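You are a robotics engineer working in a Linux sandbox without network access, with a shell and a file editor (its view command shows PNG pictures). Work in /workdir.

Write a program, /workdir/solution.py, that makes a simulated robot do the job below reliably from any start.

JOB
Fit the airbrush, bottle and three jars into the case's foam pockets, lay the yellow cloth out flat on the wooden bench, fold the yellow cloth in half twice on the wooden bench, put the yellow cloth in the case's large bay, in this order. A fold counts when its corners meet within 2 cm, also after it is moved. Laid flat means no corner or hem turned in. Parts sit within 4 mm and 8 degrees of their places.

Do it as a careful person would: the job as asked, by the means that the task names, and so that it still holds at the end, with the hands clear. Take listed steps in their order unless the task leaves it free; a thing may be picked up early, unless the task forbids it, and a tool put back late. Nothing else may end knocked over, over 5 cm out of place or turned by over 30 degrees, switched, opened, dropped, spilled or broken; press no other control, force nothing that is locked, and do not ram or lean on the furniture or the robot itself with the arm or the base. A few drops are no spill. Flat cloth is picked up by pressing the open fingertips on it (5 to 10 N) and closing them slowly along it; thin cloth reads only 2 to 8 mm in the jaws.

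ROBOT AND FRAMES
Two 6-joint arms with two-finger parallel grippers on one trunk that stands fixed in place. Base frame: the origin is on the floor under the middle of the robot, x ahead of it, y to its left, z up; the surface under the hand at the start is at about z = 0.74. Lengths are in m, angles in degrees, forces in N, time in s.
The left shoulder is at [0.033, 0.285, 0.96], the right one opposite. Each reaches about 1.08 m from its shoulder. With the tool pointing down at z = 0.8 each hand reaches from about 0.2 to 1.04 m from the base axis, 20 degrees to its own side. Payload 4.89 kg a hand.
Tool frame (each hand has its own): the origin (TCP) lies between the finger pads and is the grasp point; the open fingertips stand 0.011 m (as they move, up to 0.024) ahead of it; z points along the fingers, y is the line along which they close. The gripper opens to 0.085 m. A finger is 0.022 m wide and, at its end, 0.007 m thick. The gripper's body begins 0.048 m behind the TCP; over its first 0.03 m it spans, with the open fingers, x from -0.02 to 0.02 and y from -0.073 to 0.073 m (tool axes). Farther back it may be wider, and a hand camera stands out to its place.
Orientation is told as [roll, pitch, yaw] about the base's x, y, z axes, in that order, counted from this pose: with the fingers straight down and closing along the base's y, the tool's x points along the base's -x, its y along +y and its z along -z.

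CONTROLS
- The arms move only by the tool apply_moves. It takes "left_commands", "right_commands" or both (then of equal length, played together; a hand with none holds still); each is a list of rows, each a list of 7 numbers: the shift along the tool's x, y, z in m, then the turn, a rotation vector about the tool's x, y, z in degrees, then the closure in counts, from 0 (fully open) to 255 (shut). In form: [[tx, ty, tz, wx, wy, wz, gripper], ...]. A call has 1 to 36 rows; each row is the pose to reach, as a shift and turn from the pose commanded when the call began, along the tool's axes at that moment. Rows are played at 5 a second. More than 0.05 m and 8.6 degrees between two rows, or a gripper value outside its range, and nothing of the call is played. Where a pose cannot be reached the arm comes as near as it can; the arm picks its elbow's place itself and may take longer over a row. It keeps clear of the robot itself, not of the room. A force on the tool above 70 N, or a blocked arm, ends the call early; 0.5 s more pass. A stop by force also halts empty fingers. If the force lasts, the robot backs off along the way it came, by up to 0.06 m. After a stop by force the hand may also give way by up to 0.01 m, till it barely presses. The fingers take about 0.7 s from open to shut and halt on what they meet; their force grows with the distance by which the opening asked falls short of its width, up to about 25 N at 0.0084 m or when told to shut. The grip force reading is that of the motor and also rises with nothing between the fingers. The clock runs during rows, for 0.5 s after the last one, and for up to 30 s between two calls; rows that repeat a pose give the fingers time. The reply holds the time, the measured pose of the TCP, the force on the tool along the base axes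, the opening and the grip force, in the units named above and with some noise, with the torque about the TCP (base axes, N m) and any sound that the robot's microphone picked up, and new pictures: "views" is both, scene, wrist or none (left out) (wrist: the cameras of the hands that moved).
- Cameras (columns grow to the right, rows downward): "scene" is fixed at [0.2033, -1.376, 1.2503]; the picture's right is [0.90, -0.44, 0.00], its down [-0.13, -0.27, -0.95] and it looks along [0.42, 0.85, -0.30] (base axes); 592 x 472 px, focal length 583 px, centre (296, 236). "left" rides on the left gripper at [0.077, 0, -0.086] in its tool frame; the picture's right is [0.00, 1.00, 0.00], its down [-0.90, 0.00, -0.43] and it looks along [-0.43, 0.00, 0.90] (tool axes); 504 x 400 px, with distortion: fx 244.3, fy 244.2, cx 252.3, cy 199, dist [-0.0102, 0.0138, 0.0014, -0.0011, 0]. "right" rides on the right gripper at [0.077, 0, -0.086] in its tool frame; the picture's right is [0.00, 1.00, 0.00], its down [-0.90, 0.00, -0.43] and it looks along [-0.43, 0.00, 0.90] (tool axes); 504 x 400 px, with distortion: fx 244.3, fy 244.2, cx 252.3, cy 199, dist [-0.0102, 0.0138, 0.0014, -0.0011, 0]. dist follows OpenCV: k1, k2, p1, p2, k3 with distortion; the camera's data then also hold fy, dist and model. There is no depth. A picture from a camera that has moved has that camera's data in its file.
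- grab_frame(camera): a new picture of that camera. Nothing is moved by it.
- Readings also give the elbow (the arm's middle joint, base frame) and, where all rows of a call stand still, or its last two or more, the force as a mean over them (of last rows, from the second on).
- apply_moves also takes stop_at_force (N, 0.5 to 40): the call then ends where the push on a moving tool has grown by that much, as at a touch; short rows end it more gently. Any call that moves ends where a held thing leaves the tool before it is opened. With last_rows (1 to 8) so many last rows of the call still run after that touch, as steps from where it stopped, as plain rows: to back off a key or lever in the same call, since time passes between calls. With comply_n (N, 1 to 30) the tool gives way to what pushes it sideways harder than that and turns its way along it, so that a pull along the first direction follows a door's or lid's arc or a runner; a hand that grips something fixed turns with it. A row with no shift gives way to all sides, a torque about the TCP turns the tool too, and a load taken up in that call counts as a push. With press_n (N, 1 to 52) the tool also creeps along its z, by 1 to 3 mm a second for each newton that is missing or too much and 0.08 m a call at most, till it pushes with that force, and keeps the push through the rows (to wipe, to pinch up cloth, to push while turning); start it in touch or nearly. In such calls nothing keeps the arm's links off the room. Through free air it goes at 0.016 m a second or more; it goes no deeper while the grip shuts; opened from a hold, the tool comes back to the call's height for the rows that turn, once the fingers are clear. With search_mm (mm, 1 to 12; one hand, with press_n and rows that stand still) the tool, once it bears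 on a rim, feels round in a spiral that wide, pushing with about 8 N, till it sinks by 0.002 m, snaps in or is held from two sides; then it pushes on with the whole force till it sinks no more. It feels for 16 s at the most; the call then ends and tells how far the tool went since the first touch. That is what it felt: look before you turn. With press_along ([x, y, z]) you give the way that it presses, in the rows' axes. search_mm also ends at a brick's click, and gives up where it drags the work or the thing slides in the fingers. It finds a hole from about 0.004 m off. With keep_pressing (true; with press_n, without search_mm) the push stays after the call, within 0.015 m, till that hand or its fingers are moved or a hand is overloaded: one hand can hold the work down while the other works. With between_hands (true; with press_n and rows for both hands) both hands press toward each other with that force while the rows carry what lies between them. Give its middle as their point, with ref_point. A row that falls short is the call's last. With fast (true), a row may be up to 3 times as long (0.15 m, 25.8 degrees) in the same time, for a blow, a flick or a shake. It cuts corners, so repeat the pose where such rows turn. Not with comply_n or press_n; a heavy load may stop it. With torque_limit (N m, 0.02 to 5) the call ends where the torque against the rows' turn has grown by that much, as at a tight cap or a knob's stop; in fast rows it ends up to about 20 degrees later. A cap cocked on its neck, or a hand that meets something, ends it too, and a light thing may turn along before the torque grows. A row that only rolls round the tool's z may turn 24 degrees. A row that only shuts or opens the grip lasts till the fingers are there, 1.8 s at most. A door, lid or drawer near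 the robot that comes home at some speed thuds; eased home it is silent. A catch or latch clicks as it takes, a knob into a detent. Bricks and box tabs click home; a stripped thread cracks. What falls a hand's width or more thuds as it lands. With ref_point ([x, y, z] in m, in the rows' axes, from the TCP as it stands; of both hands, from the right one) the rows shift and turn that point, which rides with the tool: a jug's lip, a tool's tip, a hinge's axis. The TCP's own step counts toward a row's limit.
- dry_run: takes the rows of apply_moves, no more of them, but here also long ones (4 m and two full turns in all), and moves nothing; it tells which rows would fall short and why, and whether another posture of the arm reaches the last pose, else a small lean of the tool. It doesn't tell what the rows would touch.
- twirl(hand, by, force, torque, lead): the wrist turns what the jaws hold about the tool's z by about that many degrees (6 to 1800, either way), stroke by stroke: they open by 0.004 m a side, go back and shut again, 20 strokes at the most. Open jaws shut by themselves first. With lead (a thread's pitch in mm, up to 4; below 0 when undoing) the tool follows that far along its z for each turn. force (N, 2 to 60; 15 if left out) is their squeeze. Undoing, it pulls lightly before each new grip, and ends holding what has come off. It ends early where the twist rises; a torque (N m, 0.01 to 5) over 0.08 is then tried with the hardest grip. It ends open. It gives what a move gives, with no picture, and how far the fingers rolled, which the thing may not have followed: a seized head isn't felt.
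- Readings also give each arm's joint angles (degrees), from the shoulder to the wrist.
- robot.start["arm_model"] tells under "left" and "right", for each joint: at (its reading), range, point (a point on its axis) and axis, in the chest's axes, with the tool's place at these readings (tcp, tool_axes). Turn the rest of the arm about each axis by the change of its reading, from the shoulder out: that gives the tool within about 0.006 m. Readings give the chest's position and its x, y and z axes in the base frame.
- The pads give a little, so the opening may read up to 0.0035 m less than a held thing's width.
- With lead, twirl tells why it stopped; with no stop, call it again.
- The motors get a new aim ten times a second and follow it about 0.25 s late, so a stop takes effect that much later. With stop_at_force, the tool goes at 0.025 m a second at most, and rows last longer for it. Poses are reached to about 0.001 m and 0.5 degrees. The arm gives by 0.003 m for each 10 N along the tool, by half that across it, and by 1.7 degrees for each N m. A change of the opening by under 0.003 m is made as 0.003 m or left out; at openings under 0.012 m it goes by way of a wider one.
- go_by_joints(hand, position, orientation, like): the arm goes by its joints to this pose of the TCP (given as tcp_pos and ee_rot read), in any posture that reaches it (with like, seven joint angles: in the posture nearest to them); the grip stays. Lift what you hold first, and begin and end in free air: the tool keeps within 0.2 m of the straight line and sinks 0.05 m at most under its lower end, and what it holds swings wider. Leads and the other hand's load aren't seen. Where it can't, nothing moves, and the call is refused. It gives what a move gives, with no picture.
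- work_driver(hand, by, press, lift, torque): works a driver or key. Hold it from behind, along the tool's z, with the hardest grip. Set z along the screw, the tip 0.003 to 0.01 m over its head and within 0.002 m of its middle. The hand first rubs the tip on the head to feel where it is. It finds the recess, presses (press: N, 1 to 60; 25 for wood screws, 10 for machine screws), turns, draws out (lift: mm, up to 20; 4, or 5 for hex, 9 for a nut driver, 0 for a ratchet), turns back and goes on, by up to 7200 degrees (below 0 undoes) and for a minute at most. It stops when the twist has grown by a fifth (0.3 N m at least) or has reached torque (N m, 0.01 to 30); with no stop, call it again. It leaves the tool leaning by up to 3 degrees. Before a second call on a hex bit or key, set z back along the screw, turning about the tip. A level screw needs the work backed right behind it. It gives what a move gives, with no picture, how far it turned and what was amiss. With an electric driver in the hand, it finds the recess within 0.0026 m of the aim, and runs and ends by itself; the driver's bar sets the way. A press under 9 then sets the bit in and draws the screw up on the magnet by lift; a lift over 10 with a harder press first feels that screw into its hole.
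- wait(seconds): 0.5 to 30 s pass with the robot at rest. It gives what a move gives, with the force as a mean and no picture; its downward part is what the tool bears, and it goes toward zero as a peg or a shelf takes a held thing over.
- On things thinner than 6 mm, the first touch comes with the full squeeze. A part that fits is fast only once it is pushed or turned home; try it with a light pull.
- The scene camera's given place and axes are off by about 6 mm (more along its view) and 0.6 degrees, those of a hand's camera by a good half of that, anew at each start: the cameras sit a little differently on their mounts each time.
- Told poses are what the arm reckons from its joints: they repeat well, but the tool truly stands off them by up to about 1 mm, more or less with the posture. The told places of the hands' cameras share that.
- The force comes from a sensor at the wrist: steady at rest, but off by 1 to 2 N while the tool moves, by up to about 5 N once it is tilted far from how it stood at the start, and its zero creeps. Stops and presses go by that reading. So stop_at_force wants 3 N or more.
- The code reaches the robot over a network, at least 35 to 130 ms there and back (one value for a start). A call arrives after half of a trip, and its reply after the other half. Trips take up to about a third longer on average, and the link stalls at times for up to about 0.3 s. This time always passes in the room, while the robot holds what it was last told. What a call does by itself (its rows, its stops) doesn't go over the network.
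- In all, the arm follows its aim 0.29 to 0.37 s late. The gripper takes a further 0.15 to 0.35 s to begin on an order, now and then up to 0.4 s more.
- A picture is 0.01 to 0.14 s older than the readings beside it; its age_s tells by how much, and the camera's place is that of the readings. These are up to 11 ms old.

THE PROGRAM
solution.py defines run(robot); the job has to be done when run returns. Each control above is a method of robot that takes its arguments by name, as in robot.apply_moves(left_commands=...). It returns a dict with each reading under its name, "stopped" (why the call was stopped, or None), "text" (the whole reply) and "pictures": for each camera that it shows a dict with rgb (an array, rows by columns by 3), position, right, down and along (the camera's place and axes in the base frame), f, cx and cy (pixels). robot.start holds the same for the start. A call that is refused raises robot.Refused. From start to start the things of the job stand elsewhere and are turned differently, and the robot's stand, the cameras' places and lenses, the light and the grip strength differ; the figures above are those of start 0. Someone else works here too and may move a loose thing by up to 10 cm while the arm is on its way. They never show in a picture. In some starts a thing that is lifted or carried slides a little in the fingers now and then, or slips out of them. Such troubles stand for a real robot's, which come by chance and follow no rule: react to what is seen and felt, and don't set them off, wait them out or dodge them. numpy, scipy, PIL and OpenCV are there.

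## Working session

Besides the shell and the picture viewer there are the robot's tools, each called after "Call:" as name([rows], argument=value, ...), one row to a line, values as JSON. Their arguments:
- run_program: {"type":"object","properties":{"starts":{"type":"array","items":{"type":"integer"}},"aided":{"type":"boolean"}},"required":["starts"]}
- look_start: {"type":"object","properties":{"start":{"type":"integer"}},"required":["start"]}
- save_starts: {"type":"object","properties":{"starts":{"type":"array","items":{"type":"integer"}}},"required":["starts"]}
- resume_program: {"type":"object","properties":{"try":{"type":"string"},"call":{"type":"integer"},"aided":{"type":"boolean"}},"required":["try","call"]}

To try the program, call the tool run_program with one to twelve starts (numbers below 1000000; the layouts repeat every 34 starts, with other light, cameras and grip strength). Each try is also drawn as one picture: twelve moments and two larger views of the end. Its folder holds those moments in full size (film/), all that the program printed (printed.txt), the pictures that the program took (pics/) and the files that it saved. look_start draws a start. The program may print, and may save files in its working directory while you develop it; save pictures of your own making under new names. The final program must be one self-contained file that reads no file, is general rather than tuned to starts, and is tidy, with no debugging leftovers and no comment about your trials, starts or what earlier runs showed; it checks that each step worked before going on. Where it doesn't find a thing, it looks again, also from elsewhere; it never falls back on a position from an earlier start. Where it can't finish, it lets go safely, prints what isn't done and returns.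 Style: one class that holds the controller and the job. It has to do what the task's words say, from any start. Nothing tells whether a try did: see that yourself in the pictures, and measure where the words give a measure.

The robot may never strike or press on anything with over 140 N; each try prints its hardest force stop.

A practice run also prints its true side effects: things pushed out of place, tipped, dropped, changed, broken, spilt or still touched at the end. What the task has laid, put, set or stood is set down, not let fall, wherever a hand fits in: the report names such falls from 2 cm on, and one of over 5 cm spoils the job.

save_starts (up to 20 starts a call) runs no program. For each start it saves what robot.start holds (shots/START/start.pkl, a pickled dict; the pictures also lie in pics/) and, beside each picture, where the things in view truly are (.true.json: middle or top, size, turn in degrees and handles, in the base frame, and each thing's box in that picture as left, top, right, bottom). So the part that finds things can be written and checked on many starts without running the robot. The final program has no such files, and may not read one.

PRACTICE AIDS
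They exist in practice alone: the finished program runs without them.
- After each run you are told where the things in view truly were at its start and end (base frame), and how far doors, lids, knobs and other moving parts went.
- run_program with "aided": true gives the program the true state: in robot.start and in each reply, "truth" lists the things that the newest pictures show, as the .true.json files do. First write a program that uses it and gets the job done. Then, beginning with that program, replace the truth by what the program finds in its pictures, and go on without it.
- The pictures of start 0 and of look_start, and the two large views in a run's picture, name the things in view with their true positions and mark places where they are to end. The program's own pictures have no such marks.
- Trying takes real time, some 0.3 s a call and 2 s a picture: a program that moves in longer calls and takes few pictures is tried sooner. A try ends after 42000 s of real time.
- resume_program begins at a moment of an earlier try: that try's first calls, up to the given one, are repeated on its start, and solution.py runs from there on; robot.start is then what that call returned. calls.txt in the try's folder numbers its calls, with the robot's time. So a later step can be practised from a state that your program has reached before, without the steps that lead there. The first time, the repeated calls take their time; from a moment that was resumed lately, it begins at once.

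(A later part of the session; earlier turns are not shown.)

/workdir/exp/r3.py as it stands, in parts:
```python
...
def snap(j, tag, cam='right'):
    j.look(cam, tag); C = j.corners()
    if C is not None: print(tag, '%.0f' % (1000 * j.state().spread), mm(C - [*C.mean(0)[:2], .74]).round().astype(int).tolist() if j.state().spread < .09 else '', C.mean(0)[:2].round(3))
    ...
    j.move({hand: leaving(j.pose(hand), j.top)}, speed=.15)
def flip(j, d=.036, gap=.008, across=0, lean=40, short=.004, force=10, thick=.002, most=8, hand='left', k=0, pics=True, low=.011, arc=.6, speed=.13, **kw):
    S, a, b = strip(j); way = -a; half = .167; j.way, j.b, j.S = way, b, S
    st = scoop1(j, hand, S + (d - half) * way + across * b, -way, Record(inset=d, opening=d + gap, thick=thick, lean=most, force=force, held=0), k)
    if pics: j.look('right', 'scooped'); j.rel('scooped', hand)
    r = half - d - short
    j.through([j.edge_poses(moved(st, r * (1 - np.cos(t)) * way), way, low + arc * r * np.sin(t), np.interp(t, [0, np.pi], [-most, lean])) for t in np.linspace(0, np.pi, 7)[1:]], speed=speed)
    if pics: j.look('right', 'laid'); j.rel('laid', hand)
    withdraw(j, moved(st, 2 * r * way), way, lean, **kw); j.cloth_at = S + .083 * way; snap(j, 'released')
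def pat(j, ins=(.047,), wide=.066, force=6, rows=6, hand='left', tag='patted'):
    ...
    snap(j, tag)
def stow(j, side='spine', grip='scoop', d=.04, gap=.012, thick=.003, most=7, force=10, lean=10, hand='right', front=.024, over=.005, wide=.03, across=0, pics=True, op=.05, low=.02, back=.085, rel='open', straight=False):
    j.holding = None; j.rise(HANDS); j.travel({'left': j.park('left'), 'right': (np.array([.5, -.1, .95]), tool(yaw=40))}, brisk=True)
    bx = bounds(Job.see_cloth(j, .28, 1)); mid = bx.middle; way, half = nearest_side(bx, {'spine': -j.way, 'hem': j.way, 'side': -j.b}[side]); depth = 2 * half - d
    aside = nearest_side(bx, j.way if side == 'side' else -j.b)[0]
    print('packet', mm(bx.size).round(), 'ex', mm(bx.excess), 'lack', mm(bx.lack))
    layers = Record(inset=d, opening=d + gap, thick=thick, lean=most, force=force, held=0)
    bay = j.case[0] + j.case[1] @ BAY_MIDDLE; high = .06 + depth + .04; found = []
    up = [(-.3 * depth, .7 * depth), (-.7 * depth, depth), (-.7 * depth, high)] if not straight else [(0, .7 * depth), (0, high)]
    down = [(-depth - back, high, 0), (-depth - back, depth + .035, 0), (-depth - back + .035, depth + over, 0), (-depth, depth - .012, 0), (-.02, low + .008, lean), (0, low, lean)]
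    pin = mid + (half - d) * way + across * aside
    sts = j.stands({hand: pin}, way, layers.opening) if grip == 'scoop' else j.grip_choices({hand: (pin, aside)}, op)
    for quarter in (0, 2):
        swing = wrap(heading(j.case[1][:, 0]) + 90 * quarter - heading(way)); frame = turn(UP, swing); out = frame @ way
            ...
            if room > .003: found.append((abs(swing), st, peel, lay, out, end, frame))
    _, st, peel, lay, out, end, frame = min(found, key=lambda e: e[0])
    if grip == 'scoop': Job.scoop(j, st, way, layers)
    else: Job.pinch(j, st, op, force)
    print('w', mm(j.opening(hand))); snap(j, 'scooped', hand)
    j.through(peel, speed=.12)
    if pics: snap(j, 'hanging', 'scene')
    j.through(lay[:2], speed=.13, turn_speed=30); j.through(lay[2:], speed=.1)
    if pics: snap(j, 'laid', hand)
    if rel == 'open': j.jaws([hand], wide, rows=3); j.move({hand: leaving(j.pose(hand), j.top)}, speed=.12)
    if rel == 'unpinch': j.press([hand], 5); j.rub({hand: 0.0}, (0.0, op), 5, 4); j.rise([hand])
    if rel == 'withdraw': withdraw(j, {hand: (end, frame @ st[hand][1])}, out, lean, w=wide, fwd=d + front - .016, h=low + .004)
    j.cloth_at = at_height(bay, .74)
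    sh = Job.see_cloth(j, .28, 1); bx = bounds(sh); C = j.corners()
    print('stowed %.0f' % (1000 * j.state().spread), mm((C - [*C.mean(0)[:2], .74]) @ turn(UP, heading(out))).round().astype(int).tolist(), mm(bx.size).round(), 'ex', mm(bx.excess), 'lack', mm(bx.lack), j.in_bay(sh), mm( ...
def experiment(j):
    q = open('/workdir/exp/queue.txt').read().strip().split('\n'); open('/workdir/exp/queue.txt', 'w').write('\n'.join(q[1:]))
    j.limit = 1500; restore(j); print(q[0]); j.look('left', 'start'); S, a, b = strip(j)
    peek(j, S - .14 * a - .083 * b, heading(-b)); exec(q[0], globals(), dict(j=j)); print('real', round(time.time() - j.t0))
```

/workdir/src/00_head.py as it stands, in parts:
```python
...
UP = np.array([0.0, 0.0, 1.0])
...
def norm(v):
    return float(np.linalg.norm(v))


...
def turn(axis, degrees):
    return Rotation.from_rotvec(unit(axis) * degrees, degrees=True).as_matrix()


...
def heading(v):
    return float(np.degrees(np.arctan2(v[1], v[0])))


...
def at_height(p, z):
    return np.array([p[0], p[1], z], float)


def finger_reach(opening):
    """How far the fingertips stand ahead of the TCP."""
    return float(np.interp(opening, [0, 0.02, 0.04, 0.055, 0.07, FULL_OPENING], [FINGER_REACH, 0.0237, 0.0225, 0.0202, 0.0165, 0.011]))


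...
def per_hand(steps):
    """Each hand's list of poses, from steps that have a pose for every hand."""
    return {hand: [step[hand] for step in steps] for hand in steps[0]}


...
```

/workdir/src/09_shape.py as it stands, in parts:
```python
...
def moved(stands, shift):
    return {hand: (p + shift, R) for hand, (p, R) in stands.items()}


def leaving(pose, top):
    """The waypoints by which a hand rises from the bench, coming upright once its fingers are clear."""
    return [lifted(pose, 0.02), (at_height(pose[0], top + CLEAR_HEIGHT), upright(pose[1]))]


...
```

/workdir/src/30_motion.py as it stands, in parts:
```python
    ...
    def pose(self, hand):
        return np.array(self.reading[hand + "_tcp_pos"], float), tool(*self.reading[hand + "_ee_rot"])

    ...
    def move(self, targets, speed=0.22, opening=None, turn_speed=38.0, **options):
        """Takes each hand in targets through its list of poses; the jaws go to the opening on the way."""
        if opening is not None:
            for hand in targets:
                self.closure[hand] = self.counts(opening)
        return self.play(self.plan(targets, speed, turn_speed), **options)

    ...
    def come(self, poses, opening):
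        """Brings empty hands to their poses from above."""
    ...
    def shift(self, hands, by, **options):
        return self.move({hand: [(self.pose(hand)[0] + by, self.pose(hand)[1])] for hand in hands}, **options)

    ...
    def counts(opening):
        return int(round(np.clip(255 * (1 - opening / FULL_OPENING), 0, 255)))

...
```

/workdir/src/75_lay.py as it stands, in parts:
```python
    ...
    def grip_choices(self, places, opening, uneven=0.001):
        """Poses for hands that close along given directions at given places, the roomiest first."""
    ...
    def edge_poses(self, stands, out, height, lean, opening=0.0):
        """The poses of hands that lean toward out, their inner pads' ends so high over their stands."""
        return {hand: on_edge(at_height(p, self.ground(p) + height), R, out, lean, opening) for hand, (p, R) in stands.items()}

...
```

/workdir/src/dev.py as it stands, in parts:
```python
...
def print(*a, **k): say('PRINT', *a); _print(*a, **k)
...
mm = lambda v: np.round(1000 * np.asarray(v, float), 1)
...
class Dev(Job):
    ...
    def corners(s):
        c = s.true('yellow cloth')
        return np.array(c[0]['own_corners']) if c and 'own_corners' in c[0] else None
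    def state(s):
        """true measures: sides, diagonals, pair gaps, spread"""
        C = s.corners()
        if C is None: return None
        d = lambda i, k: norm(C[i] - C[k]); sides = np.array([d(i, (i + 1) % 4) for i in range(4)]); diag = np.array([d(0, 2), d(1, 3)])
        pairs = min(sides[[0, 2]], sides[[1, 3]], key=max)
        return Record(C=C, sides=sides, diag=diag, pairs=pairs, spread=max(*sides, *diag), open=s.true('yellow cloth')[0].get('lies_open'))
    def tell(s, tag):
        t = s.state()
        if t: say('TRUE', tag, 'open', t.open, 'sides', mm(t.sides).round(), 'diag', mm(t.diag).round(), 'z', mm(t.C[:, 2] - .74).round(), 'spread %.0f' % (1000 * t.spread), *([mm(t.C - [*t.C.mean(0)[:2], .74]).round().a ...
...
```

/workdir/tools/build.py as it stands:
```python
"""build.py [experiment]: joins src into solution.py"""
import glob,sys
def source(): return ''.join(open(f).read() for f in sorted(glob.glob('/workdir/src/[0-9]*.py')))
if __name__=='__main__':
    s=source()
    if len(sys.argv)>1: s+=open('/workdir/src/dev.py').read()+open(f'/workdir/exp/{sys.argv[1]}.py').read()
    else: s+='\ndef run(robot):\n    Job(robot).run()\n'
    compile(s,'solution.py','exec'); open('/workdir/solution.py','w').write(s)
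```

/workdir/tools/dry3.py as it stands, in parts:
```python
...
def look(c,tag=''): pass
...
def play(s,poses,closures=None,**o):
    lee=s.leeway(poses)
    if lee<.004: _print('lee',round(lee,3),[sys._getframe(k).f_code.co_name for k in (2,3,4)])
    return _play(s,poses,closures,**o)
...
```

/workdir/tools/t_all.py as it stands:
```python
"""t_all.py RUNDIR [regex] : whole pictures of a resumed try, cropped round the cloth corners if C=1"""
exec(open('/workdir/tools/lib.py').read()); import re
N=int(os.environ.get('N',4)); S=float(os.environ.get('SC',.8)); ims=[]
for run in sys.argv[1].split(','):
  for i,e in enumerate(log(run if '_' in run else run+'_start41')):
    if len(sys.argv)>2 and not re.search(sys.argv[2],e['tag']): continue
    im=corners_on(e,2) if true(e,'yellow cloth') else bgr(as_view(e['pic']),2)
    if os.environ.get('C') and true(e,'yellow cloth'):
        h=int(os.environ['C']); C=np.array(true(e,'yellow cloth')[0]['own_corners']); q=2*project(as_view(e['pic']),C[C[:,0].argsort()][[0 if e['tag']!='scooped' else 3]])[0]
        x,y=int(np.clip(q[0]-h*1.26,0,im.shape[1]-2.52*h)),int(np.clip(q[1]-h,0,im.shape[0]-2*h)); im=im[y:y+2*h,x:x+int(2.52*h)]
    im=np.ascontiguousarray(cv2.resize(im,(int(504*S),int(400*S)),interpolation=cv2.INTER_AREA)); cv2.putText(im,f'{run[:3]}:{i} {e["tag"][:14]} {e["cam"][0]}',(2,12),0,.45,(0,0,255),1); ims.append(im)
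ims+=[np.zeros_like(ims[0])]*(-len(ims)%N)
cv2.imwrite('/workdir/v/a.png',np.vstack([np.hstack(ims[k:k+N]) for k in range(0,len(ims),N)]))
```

View /workdir/v/a.png

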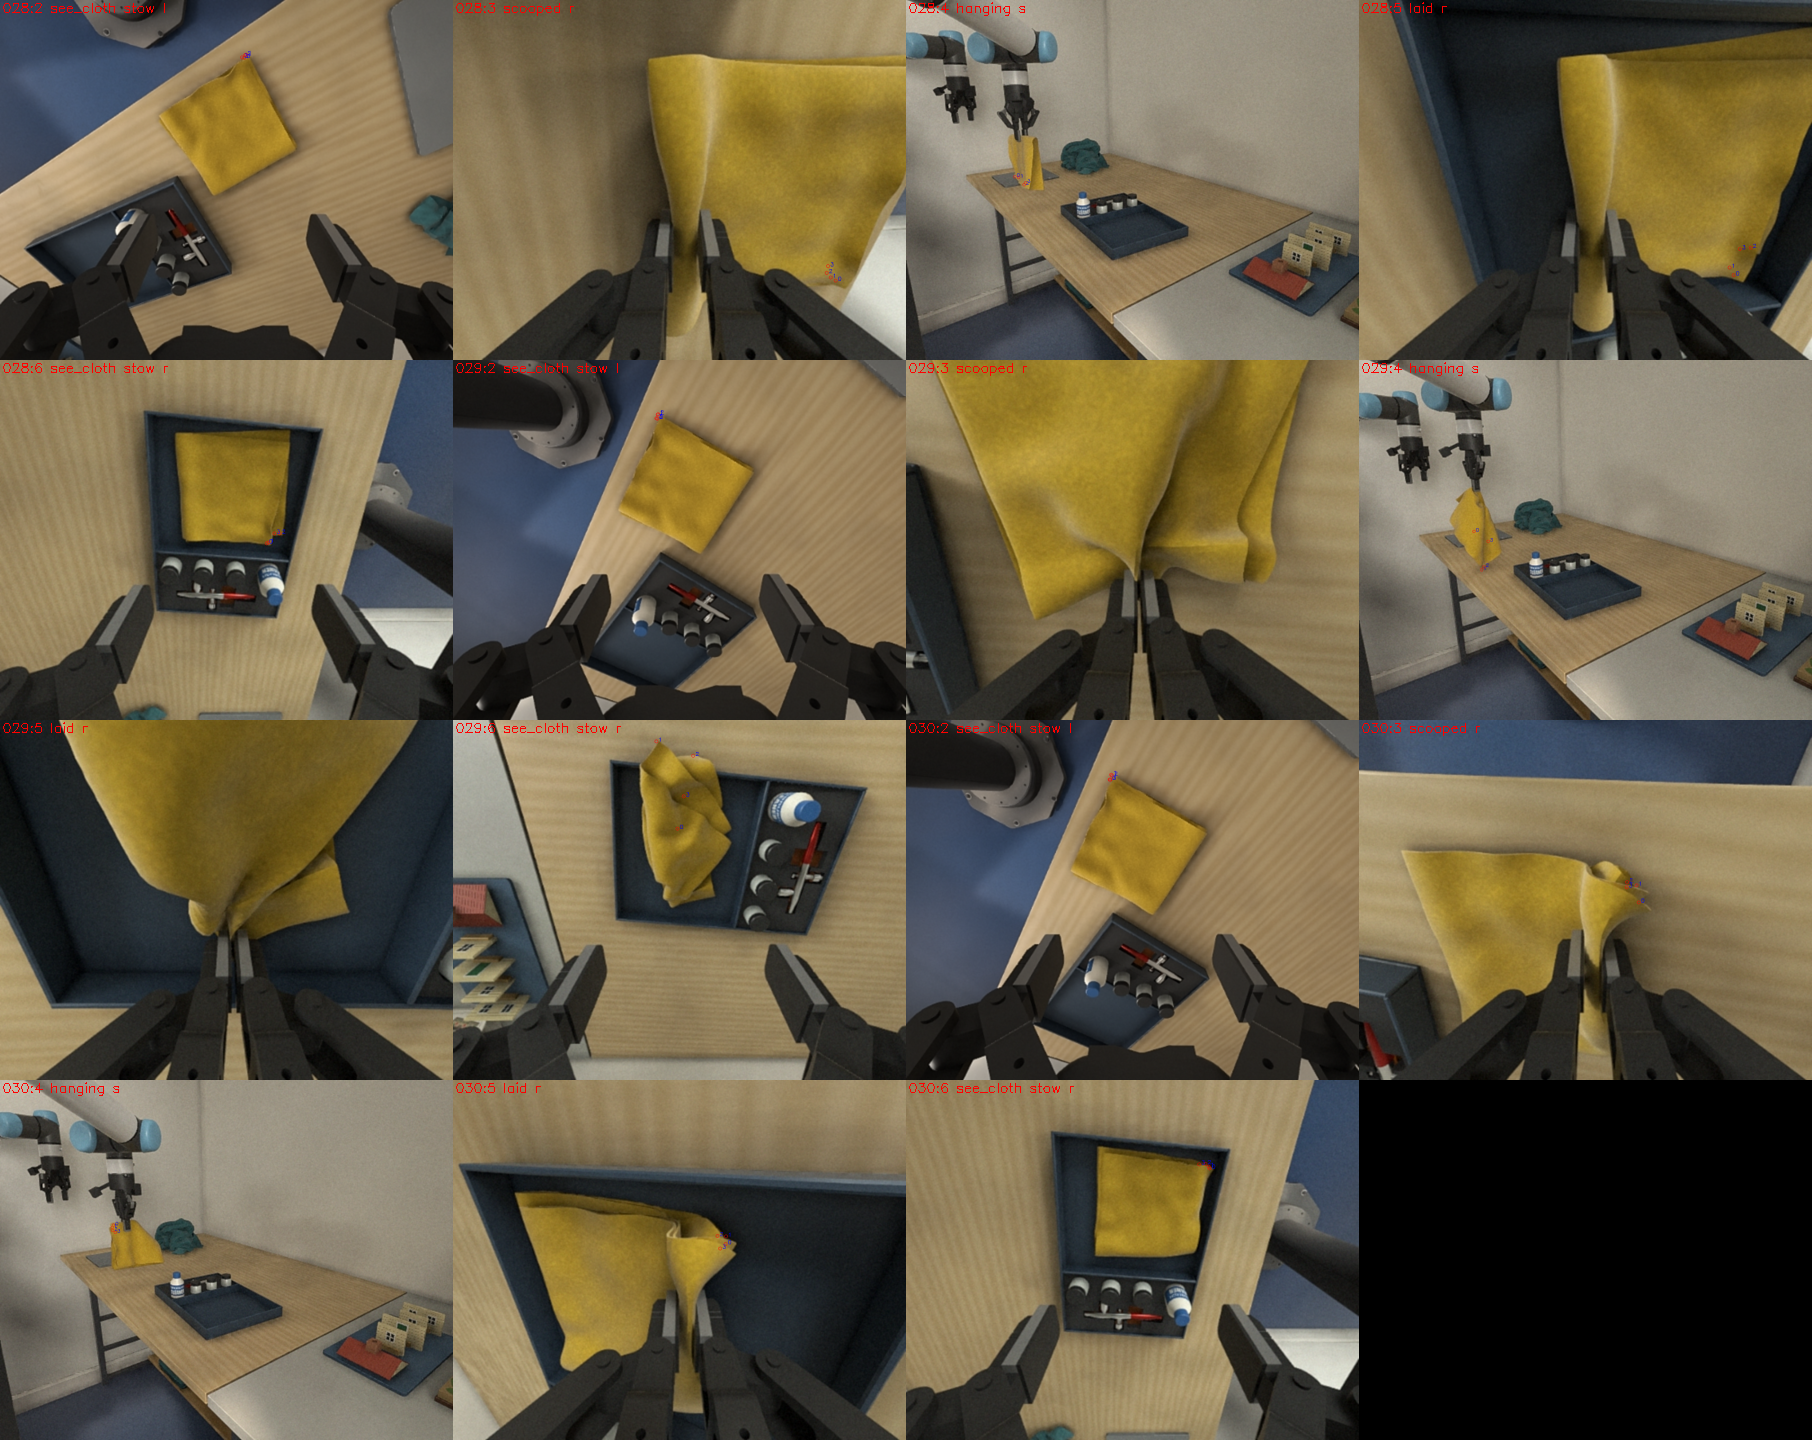

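```bash
cd /workdir && python3 - <<'E'
s=open('exp/r3.py').read()
s=s.replace("""    if rel == 'unpinch':""","""    if rel == 'rear':
        e = {hand: (end, frame @ st[hand][1])}; rows = [(lean * (1 - t), wide * t) for t in (.15, .3, .5, .75, 1, 1, 1)]
        j.play(per_hand([j.edge_poses(e, out, low + (o + .007) * np.sin(np.radians(l)) * .5, l, o) for l, o in rows]), {hand: [j.counts(o) for l, o in rows]}); j.move({hand: leaving(j.pose(hand), j.top)}, speed=.12)
    if rel == 'unpinch':""")
s=s.replace("""    j.cloth_at = at_height(bay, .74)
    sh = Job""","""    tell = lambda tag: (j.look(hand, tag), print(tag, '%.0f' % (1000 * j.state().spread), mm((j.corners() - [*(end + d * out + frame @ aside * (half - across))[:2], .744]) @ np.c_[out, frame @ aside, UP]).round().astype(int).tolist()))
    tell('let go')
    for back_, slide in pats:
        p = end + (d - back_) * out + frame @ aside * (half - across - .047); R = j.grip_choices({hand: (p, frame @ aside)}, .066, .009)[0][hand][1]; z = .744 + finger_reach(.066) + .005
        j.come({hand: (at_height(p - slide * out, z + .03), R)}, .066)
        j.move({hand: [(at_height(p - slide * out, z + .02), R), (at_height(p, z + .002), R)]}, speed=.04)
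        j.play({hand: [j.pose(hand)] * 6}, press_n=6); j.shift([hand], .05 * UP, speed=.08); tell('patted')
    j.cloth_at = at_height(bay, .74)
    sh = Job""")
s=s.replace("rel='open', straight=False):","rel='open', straight=False, pats=()):")
s=s.replace("""mm((C - [*C.mean(0)[:2], .74]) @ turn(UP, heading(out))).round().astype(int).tolist(), mm(bx.size)""","mm(bx.size)")
s=s.replace("def experiment(j):","SIDE = dict(side='side', d=.064, gap=.01, thick=.0033, force=11, across=.035, front=.024, pics=False)\ndef experiment(j):")
open('exp/r3.py','w').write(s)
E
python3 tools/build.py r3 && cat > exp/queue.txt <<'E'
flip(j, pics=False); stow(j, **SIDE, lean=0, low=.007, wide=.07, rel='rear', pats=[(.028,.012)])
flip(j, pics=False); stow(j, **{**SIDE, 'side':'hem'}, lean=0, low=.007, wide=.07, rel='rear', pats=[(.028,.012)])
E
```

```text
(no output)
```

Call:
resume_program(try="025_start41", call=435, aided=true)

```text
start 41: the program ran to its end; ended at 909 s after 45 calls; force stops 0; side effects: none; picture: runs/031_start41/film.png
truly, at the start (base frame, m): airbrush case middle [0.685, -0.194, 0.755], turned 175.0 degrees; airbrush middle [0.579, 0.435, 0.755], turned -90.0 degrees; mixing jar middle [0.686, 0.524, 0.771], turned -161.0 degrees; mixing jar middle [0.524, 0.287, 0.756], turned 0.0 degrees; mixing jar middle [0.659, 0.375, 0.771], turned -23.0 degrees; cleaner bottle middle [0.834, 0.342, 0.76], turned 84.0 degrees; yellow cloth middle [0.641, 0.171, 0.768], its own corners [[0.631, 0.152, 0.741], [0.712, 0.068, 0.746], [0.605, 0.219, 0.756], [0.607, 0.294, 0.741]], 19% lying open; wooden bench top [0.845, 0.095, 0.74], turned -90.0 degrees; case's large bay top [0.679, -0.26, 0.744], turned 175.0 degrees; airbrush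 board middle [0.645, 0.435, 0.744], turned -90.0 degrees
truly, at the end (base frame, m): airbrush case middle [0.685, -0.194, 0.755], turned 175.0 degrees; airbrush middle [0.702, -0.065, 0.759], turned 175.0 degrees; mixing jar middle [0.667, -0.127, 0.775], turned -1.0 degrees; mixing jar middle [0.779, -0.136, 0.775], turned -2.0 degrees; mixing jar middle [0.723, -0.132, 0.775], turned 139.0 degrees; cleaner bottle middle [0.608, -0.118, 0.794], turned -26.0 degrees; yellow cloth middle [0.683, -0.27, 0.749], its own corners [[0.592, -0.332, 0.751], [0.59, -0.329, 0.746], [0.591, -0.331, 0.745], [0.604, -0.336, 0.745]], 25% lying open; wooden bench top [0.845, 0.095, 0.74], turned -90.0 degrees; case's large bay top [0.679, -0.26, 0.744], turned 175.0 degrees; airbrush board middle [0.645, 0.475, 0.744], turned -90.0 degrees
flip(j, pics=False); stow(j, **SIDE, lean=0, low=.007, wide=.07, rel='rear', pats=[(.028,.012)])
w 4.3
released 15 [[2, -3, 16], [0, 2, 8], [0, 3, 3], [0, -2, 1]] [0.478 0.186]
packet [170. 169.] ex 6.5 lack 3.3
w 6.9
scooped 44 [[-4, 0, 53], [-1, 3, 42], [-2, 0, 31], [6, -2, 10]] [0.492 0.146]
let go 17 [[-14, -8, 13], [-12, -10, 3], [-13, -8, 1], [-26, -4, 1]]
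patted 16 [[-11, -5, 7], [-9, -8, 2], [-10, -6, 1], [-24, -2, 1]]
stowed 16 [166. 173.] ex 6.1 lack 6.8 True [-10.5  10. ]
real 281
```

Call:
resume_program(try="025_start41", call=435, aided=true)

```text
start 41: the program ran to its end; ended at 909 s after 45 calls; force stops 0; side effects: none; picture: runs/032_start41/film.png
truly, at the start (base frame, m): airbrush case middle [0.685, -0.194, 0.755], turned 175.0 degrees; airbrush middle [0.579, 0.435, 0.755], turned -90.0 degrees; mixing jar middle [0.686, 0.524, 0.771], turned -161.0 degrees; mixing jar middle [0.524, 0.287, 0.756], turned 0.0 degrees; mixing jar middle [0.659, 0.375, 0.771], turned -23.0 degrees; cleaner bottle middle [0.834, 0.342, 0.76], turned 84.0 degrees; yellow cloth middle [0.641, 0.171, 0.768], its own corners [[0.631, 0.152, 0.741], [0.712, 0.068, 0.746], [0.605, 0.219, 0.756], [0.607, 0.294, 0.741]], 19% lying open; wooden bench top [0.845, 0.095, 0.74], turned -90.0 degrees; case's large bay top [0.679, -0.26, 0.744], turned 175.0 degrees; airbrush board middle [0.645, 0.435, 0.744], turned -90.0 degrees
truly, at the end (base frame, m): airbrush case middle [0.685, -0.194, 0.755], turned 175.0 degrees; airbrush middle [0.702, -0.065, 0.759], turned 175.0 degrees; mixing jar middle [0.667, -0.127, 0.775], turned -1.0 degrees; mixing jar middle [0.779, -0.136, 0.775], turned -2.0 degrees; mixing jar middle [0.723, -0.132, 0.775], turned 139.0 degrees; cleaner bottle middle [0.608, -0.118, 0.794], turned -26.0 degrees; yellow cloth middle [0.671, -0.249, 0.75], its own corners [[0.587, -0.178, 0.749], [0.588, -0.18, 0.745], [0.618, -0.179, 0.745], [0.622, -0.193, 0.745]], 25% lying open; wooden bench top [0.845, 0.095, 0.74], turned -90.0 degrees; case's large bay top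 [0.679, -0.26, 0.744], turned 175.0 degrees; airbrush board middle [0.645, 0.475, 0.744], turned -90.0 degrees
flip(j, pics=False); stow(j, **{**SIDE, 'side':'hem'}, lean=0, low=.007, wide=.07, rel='rear', pats=[(.028,.012)])
w 4.3
released 15 [[2, -3, 16], [0, 3, 8], [0, 3, 3], [0, -3, 1]] [0.478 0.186]
packet [169. 170.] ex 5.6 lack 2.7
w 6.9
scooped 18 [[-4, 0, 42], [-3, 0, 39], [2, 2, 25], [4, -2, 28]] [0.537 0.176]
let go 21 [[-10, -14, 13], [-14, -11, 10], [-24, -9, 1], [-30, -20, 8]]
patted 38 [[7, -11, 5], [6, -13, 1], [-24, -10, 1], [-29, -23, 1]]
stowed 38 [170. 168.] ex 4.9 lack 3.9 True [ 4.3 -8.6]
real 253
```

```bash
cd /workdir && rm -f v/a.png && N=4 SC=.9 python3 tools/t_all.py 031,032 "scooped|let go|patted|see_cloth"; python3 - <<'E'
import pickle,glob,re,numpy as np
for d in sorted(glob.glob('runs/025_start*')):
    f=open(d+'/log2.pkl','rb'); L=[]
    try:
        while 1: L.append(pickle.load(f))
    except Exception: pass
    for i,e in enumerate(L):
        if e['tag'].startswith('hanging'):
            for e2 in L[i+1:i+4]:
                if 'see_cloth' in e2['tag']:
                    c=[o for o in e2['truth'] if o['name']=='yellow cloth'][0]; C=np.array(c['own_corners']); m=np.array(c['centre'])
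                    k=np.argsort(np.linalg.norm(C-C[0],axis=1)); P=[C[k[:2]],C[k[2:]]]; a=P[1].mean(0)-P[0].mean(0); a[2]=0; a/=np.linalg.norm(a); b=np.cross([0,0,1],a); b*=np.sign(b@(C.mean(0)-m))
                    print(d[-2:],i,[(np.round(1000*(p[p[:,2].argmax()]-p[p[:,2].argmin()])@np.c_[b,a*s,[0,0,1]])).astype(int).tolist() for p,s in zip(P,(-1,1))]); break
E
```

```text
35 116 [[4, -4, 1], [10, 1, 5]]
36 117 [[5, 0, 1], [4, 3, 3]]
39 90 [[4, 2, 2], [0, 0, 0]]
41 86 [[7, 0, 2], [5, 1, 3]]
47 99 [[4, 3, 1], [6, -2, 2]]
48 104 [[9, -6, 1], [-3, 2, 4]]
```

View /workdir/v/a.png

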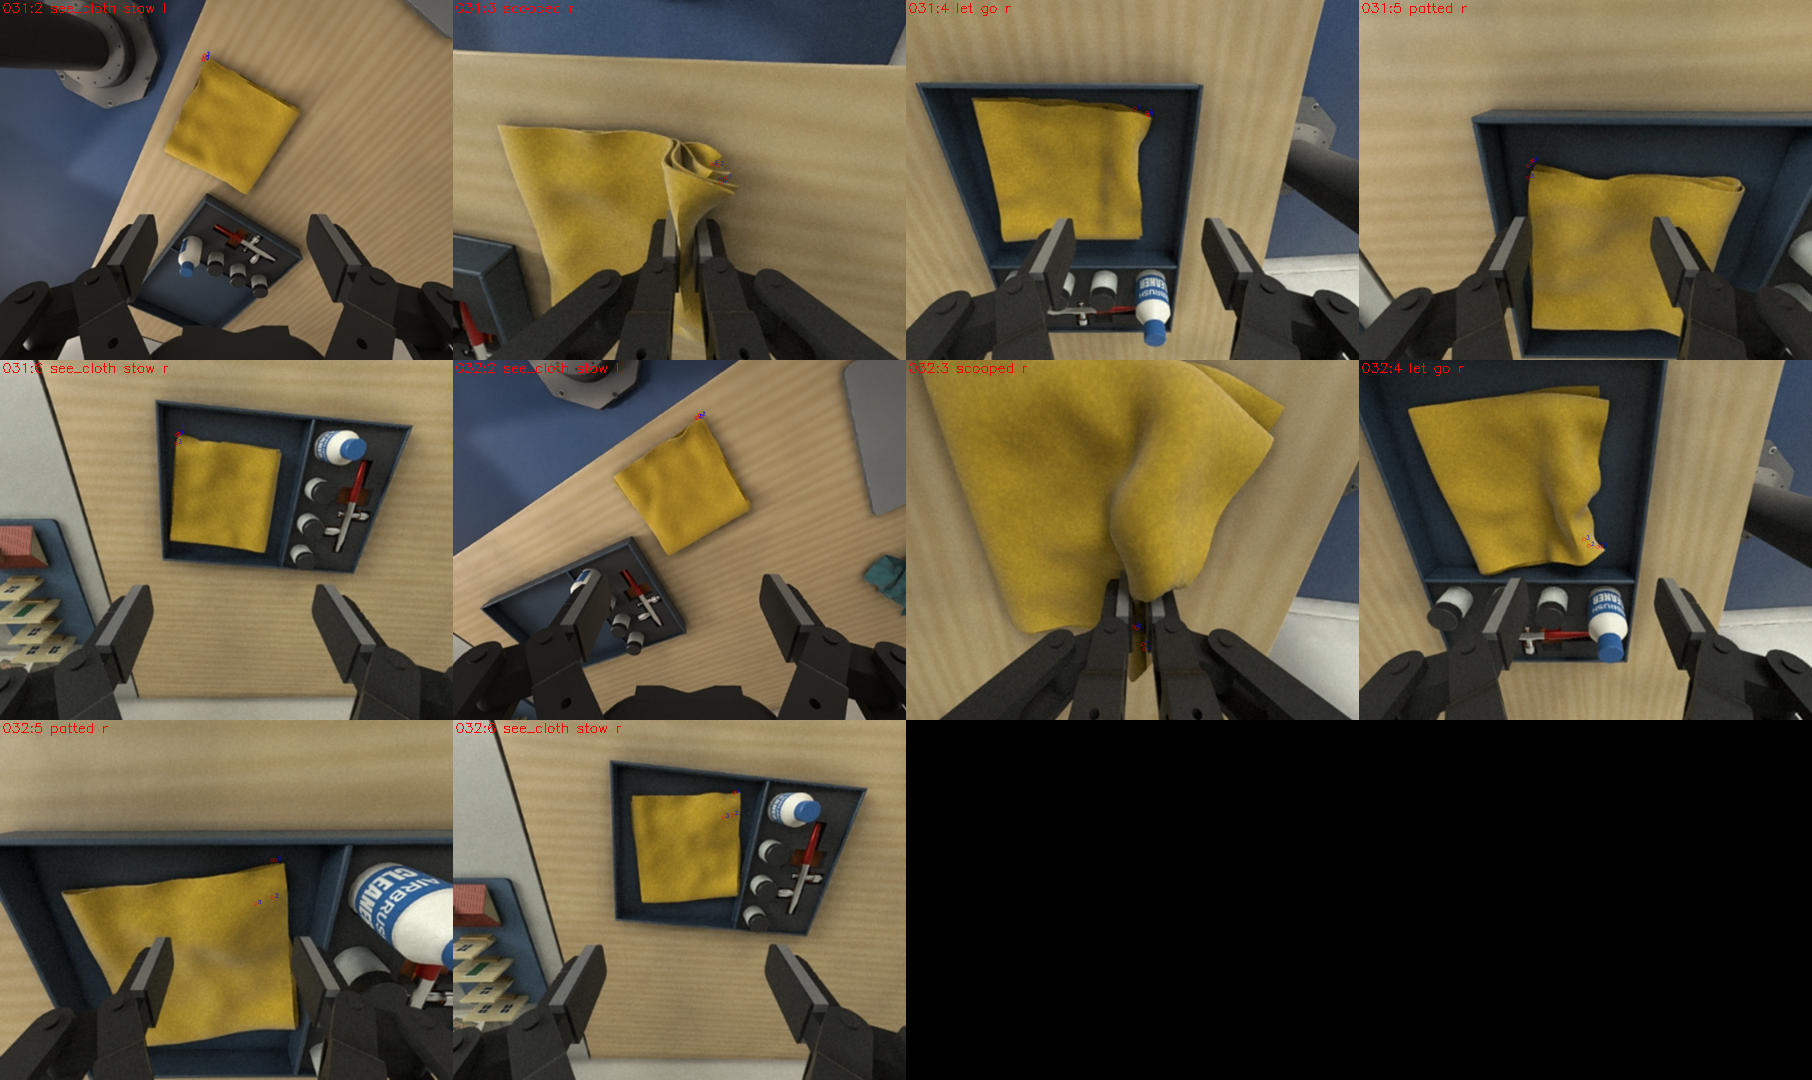

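```bash
cd /workdir && python3 - <<'E'
s=open('exp/r3.py').read()
s=s.replace("arc=.6, speed=.13, **kw):","arc=.6, speed=.13, skew=0, **kw):")
s=s.replace("moved(st, r * (1 - np.cos(t)) * way), way, low","moved(st, (1 - np.cos(t)) * (r * way + skew / 2 * b)), way, low")
s=s.replace("moved(st, 2 * r * way)","moved(st, 2 * r * way + skew * b)")
s=s.replace("def experiment(j):","""REAR = dict(SIDE, lean=0, low=.007, wide=.07, rel='rear', pats=[(.022, .004)])
def experiment(j):""")
s=s.replace("    tell('let go')","    tell('let go')")
open('exp/r3.py','w').write(s)
E
python3 tools/build.py r3 && cat > exp/queue.txt <<'E'
flip(j, pics=False, skew=.005, across=.015); stow(j, **dict(REAR, across=.005))
flip(j, pics=False, skew=.005, across=-.015); stow(j, **dict(REAR, d=.05, wide=.056, low=.016))
E
```

```text
(no output)
```

Call:
resume_program(try="025_start41", call=435, aided=true)

```text
start 41: the program ran to its end; ended at 909 s after 45 calls; force stops 0; side effects: none; picture: runs/033_start41/film.png
truly, at the start (base frame, m): airbrush case middle [0.685, -0.194, 0.755], turned 175.0 degrees; airbrush middle [0.579, 0.435, 0.755], turned -90.0 degrees; mixing jar middle [0.686, 0.524, 0.771], turned -161.0 degrees; mixing jar middle [0.524, 0.287, 0.756], turned 0.0 degrees; mixing jar middle [0.659, 0.375, 0.771], turned -23.0 degrees; cleaner bottle middle [0.834, 0.342, 0.76], turned 84.0 degrees; yellow cloth middle [0.641, 0.171, 0.768], its own corners [[0.631, 0.152, 0.741], [0.712, 0.068, 0.746], [0.605, 0.219, 0.756], [0.607, 0.294, 0.741]], 19% lying open; wooden bench top [0.845, 0.095, 0.74], turned -90.0 degrees; case's large bay top [0.679, -0.26, 0.744], turned 175.0 degrees; airbrush board middle [0.645, 0.435, 0.744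], turned -90.0 degrees
truly, at the end (base frame, m): airbrush case middle [0.685, -0.194, 0.755], turned 175.0 degrees; airbrush middle [0.702, -0.065, 0.759], turned 175.0 degrees; mixing jar middle [0.667, -0.127, 0.775], turned -1.0 degrees; mixing jar middle [0.779, -0.136, 0.775], turned -2.0 degrees; mixing jar middle [0.723, -0.132, 0.775], turned 139.0 degrees; cleaner bottle middle [0.608, -0.118, 0.794], turned -26.0 degrees; yellow cloth middle [0.678, -0.263, 0.75], its own corners [[0.597, -0.338, 0.753], [0.592, -0.339, 0.748], [0.592, -0.334, 0.745], [0.609, -0.335, 0.745]], 25% lying open; wooden bench top [0.845, 0.095, 0.74], turned -90.0 degrees; case's large bay top [0.679, -0.26, 0.744], turned 175.0 degrees; airbrush board middle [0.645, 0.475, 0.744], turned -90.0 degrees
flip(j, pics=False, skew=.005, across=.015); stow(j, **dict(REAR, across=.005))
w 5.6
released 24 [[0, -11, 17], [-5, -2, 6], [2, 9, 4], [2, 4, 1]] [0.477 0.182]
packet [170. 174.] ex 3.5 lack 3.2
w 8.0
scooped 48 [[-12, -11, 46], [-2, 5, 18], [9, 4, 6], [6, 3, 6]] [0.495 0.165]
let go 16 [[-18, -5, 10], [-13, -2, 4], [-13, -5, 1], [-29, -5, 1]]
patted 18 [[-17, -2, 9], [-12, 0, 4], [-12, -6, 1], [-29, -6, 1]]
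stowed 18 [171. 170.] ex 4.0 lack 10.9 True [-4.8  0.6]
real 218
```

Call:
resume_program(try="025_start41", call=435, aided=true)

```text
start 41: the program ran to its end; ended at 910 s after 45 calls; force stops 0; side effects: none; picture: runs/034_start41/film.png
truly, at the start (base frame, m): airbrush case middle [0.685, -0.194, 0.755], turned 175.0 degrees; airbrush middle [0.579, 0.435, 0.755], turned -90.0 degrees; mixing jar middle [0.686, 0.524, 0.771], turned -161.0 degrees; mixing jar middle [0.524, 0.287, 0.756], turned 0.0 degrees; mixing jar middle [0.659, 0.375, 0.771], turned -23.0 degrees; cleaner bottle middle [0.834, 0.342, 0.76], turned 84.0 degrees; yellow cloth middle [0.641, 0.171, 0.768], its own corners [[0.631, 0.152, 0.741], [0.712, 0.068, 0.746], [0.605, 0.219, 0.756], [0.607, 0.294, 0.741]], 19% lying open; wooden bench top [0.845, 0.095, 0.74], turned -90.0 degrees; case's large bay top [0.679, -0.26, 0.744], turned 175.0 degrees; airbrush board middle [0.645, 0.435, 0.744], turned -90.0 degrees
truly, at the end (base frame, m): airbrush case middle [0.685, -0.194, 0.755], turned 175.0 degrees; airbrush middle [0.702, -0.065, 0.759], turned 175.0 degrees; mixing jar middle [0.667, -0.127, 0.775], turned -1.0 degrees; mixing jar middle [0.779, -0.136, 0.775], turned -2.0 degrees; mixing jar middle [0.723, -0.132, 0.775], turned 139.0 degrees; cleaner bottle middle [0.608, -0.118, 0.794], turned -26.0 degrees; yellow cloth middle [0.677, -0.275, 0.751], its own corners [[0.582, -0.332, 0.755], [0.579, -0.335, 0.746], [0.579, -0.334, 0.745], [0.656, -0.315, 0.745]], 24% lying open; wooden bench top [0.845, 0.095, 0.74], turned -90.0 degrees; case's large bay top [0.679, -0.26, 0.744], turned 175.0 degrees; airbrush board middle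 [0.645, 0.475, 0.744], turned -90.0 degrees
flip(j, pics=False, skew=.005, across=-.015); stow(j, **dict(REAR, d=.05, wide=.056, low=.016))
w 6.0
released 23 [[6, -4, 23], [-3, 0, 8], [-1, 6, 3], [-1, 0, 1]] [0.479 0.184]
packet [168. 170.] ex 4.8 lack 2.7
w 7.1
scooped 62 [[1, -31, 57], [0, 15, 21], [-1, 10, 11], [0, 7, 10]] [0.492 0.151]
let go 75 [[-4, -6, 24], [0, -3, 3], [0, -3, 1], [-71, -29, 1]]
patted 80 [[-1, -4, 11], [1, -1, 2], [1, -2, 1], [-74, -28, 1]]
stowed 80 [159. 174.] ex 12.4 lack 18.0 True [-1.7 17.1]
real 233
```

```bash
cd /workdir && python3 - <<'E'
s=open('exp/r3.py').read()
s=s.replace("'side': -j.b}[side])","'side': -j.b, 'fold': j.b}[side])")
s=s.replace("j.way if side == 'side' else -j.b","j.way if side in ('side', 'fold') else -j.b")
s=s.replace("    if pics: snap(j, 'laid', hand)\n    if rel == 'open'","    snap(j, 'laid', hand)\n    if rel == 'open'")
open('exp/r3.py','w').write(s)
E
python3 tools/build.py r3 && cat > exp/queue.txt <<'E'
flip(j, pics=False); stow(j, **dict(REAR, side='fold', across=0, pats=[], low=.009, pics=True))
E
```

```text
(no output)
```

Call:
resume_program(try="025_start41", call=435, aided=true)

```text
start 41: the program ran to its end; ended at 897 s after 41 calls; force stops 0; side effects: none; picture: runs/035_start41/film.png
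truly, at the start (base frame, m): airbrush case middle [0.685, -0.194, 0.755], turned 175.0 degrees; airbrush middle [0.579, 0.435, 0.755], turned -90.0 degrees; mixing jar middle [0.686, 0.524, 0.771], turned -161.0 degrees; mixing jar middle [0.524, 0.287, 0.756], turned 0.0 degrees; mixing jar middle [0.659, 0.375, 0.771], turned -23.0 degrees; cleaner bottle middle [0.834, 0.342, 0.76], turned 84.0 degrees; yellow cloth middle [0.641, 0.171, 0.768], its own corners [[0.631, 0.152, 0.741], [0.712, 0.068, 0.746], [0.605, 0.219, 0.756], [0.607, 0.294, 0.741]], 19% lying open; wooden bench top [0.845, 0.095, 0.74], turned -90.0 degrees; case's large bay top [0.679, -0.26, 0.744], turned 175.0 degrees; airbrush board middle [0.645, 0.435, 0.744], turned -90.0 degrees
truly, at the end (base frame, m): airbrush case middle [0.685, -0.194, 0.755], turned 175.0 degrees; airbrush middle [0.702, -0.065, 0.759], turned 175.0 degrees; mixing jar middle [0.667, -0.127, 0.775], turned -1.0 degrees; mixing jar middle [0.779, -0.136, 0.775], turned -2.0 degrees; mixing jar middle [0.723, -0.132, 0.775], turned 139.0 degrees; cleaner bottle middle [0.608, -0.118, 0.794], turned -26.0 degrees; yellow cloth middle [0.676, -0.265, 0.752], its own corners [[0.61, -0.35, 0.757], [0.595, -0.343, 0.752], [0.599, -0.348, 0.747], [0.594, -0.334, 0.745]], 24% lying open; wooden bench top [0.845, 0.095, 0.74], turned -90.0 degrees; case's large bay top [0.679, -0.26, 0.744], turned 175.0 degrees; airbrush board middle [0.645, 0.475, 0.744], turned -90.0 degrees
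flip(j, pics=False); stow(j, **dict(REAR, side='fold', across=0, pats=[], low=.009, pics=True))
w 4.3
released 15 [[2, -3, 16], [0, 2, 7], [0, 3, 3], [0, -3, 1]] [0.48  0.186]
packet [170. 170.] ex 6.8 lack 3.0
w 5.6
scooped 14 [[1, -1, 15], [0, 2, 6], [0, 2, 3], [0, -4, 1]] [0.476 0.181]
hanging 48 [[-4, 22, 116], [0, 7, 94], [-3, -12, 96], [8, -16, 89]] [0.484 0.17 ]
laid 26 [[10, -7, 17], [-5, 1, 12], [0, -4, 7], [-5, 10, 5]] [ 0.598 -0.344]
let go 26 [[-153, 11, 13], [-169, 6, 8], [-164, 10, 3], [-170, -3, 1]]
stowed 26 [156. 172.] ex 11.6 lack 15.1 True [3.7 2.8]
real 256
```

```bash
cd /workdir && rm -f v/a.png && N=4 SC=.9 python3 tools/t_all.py 033,034,035 "released|scooped|let go|laid|hanging"
```

```text
(no output)
```

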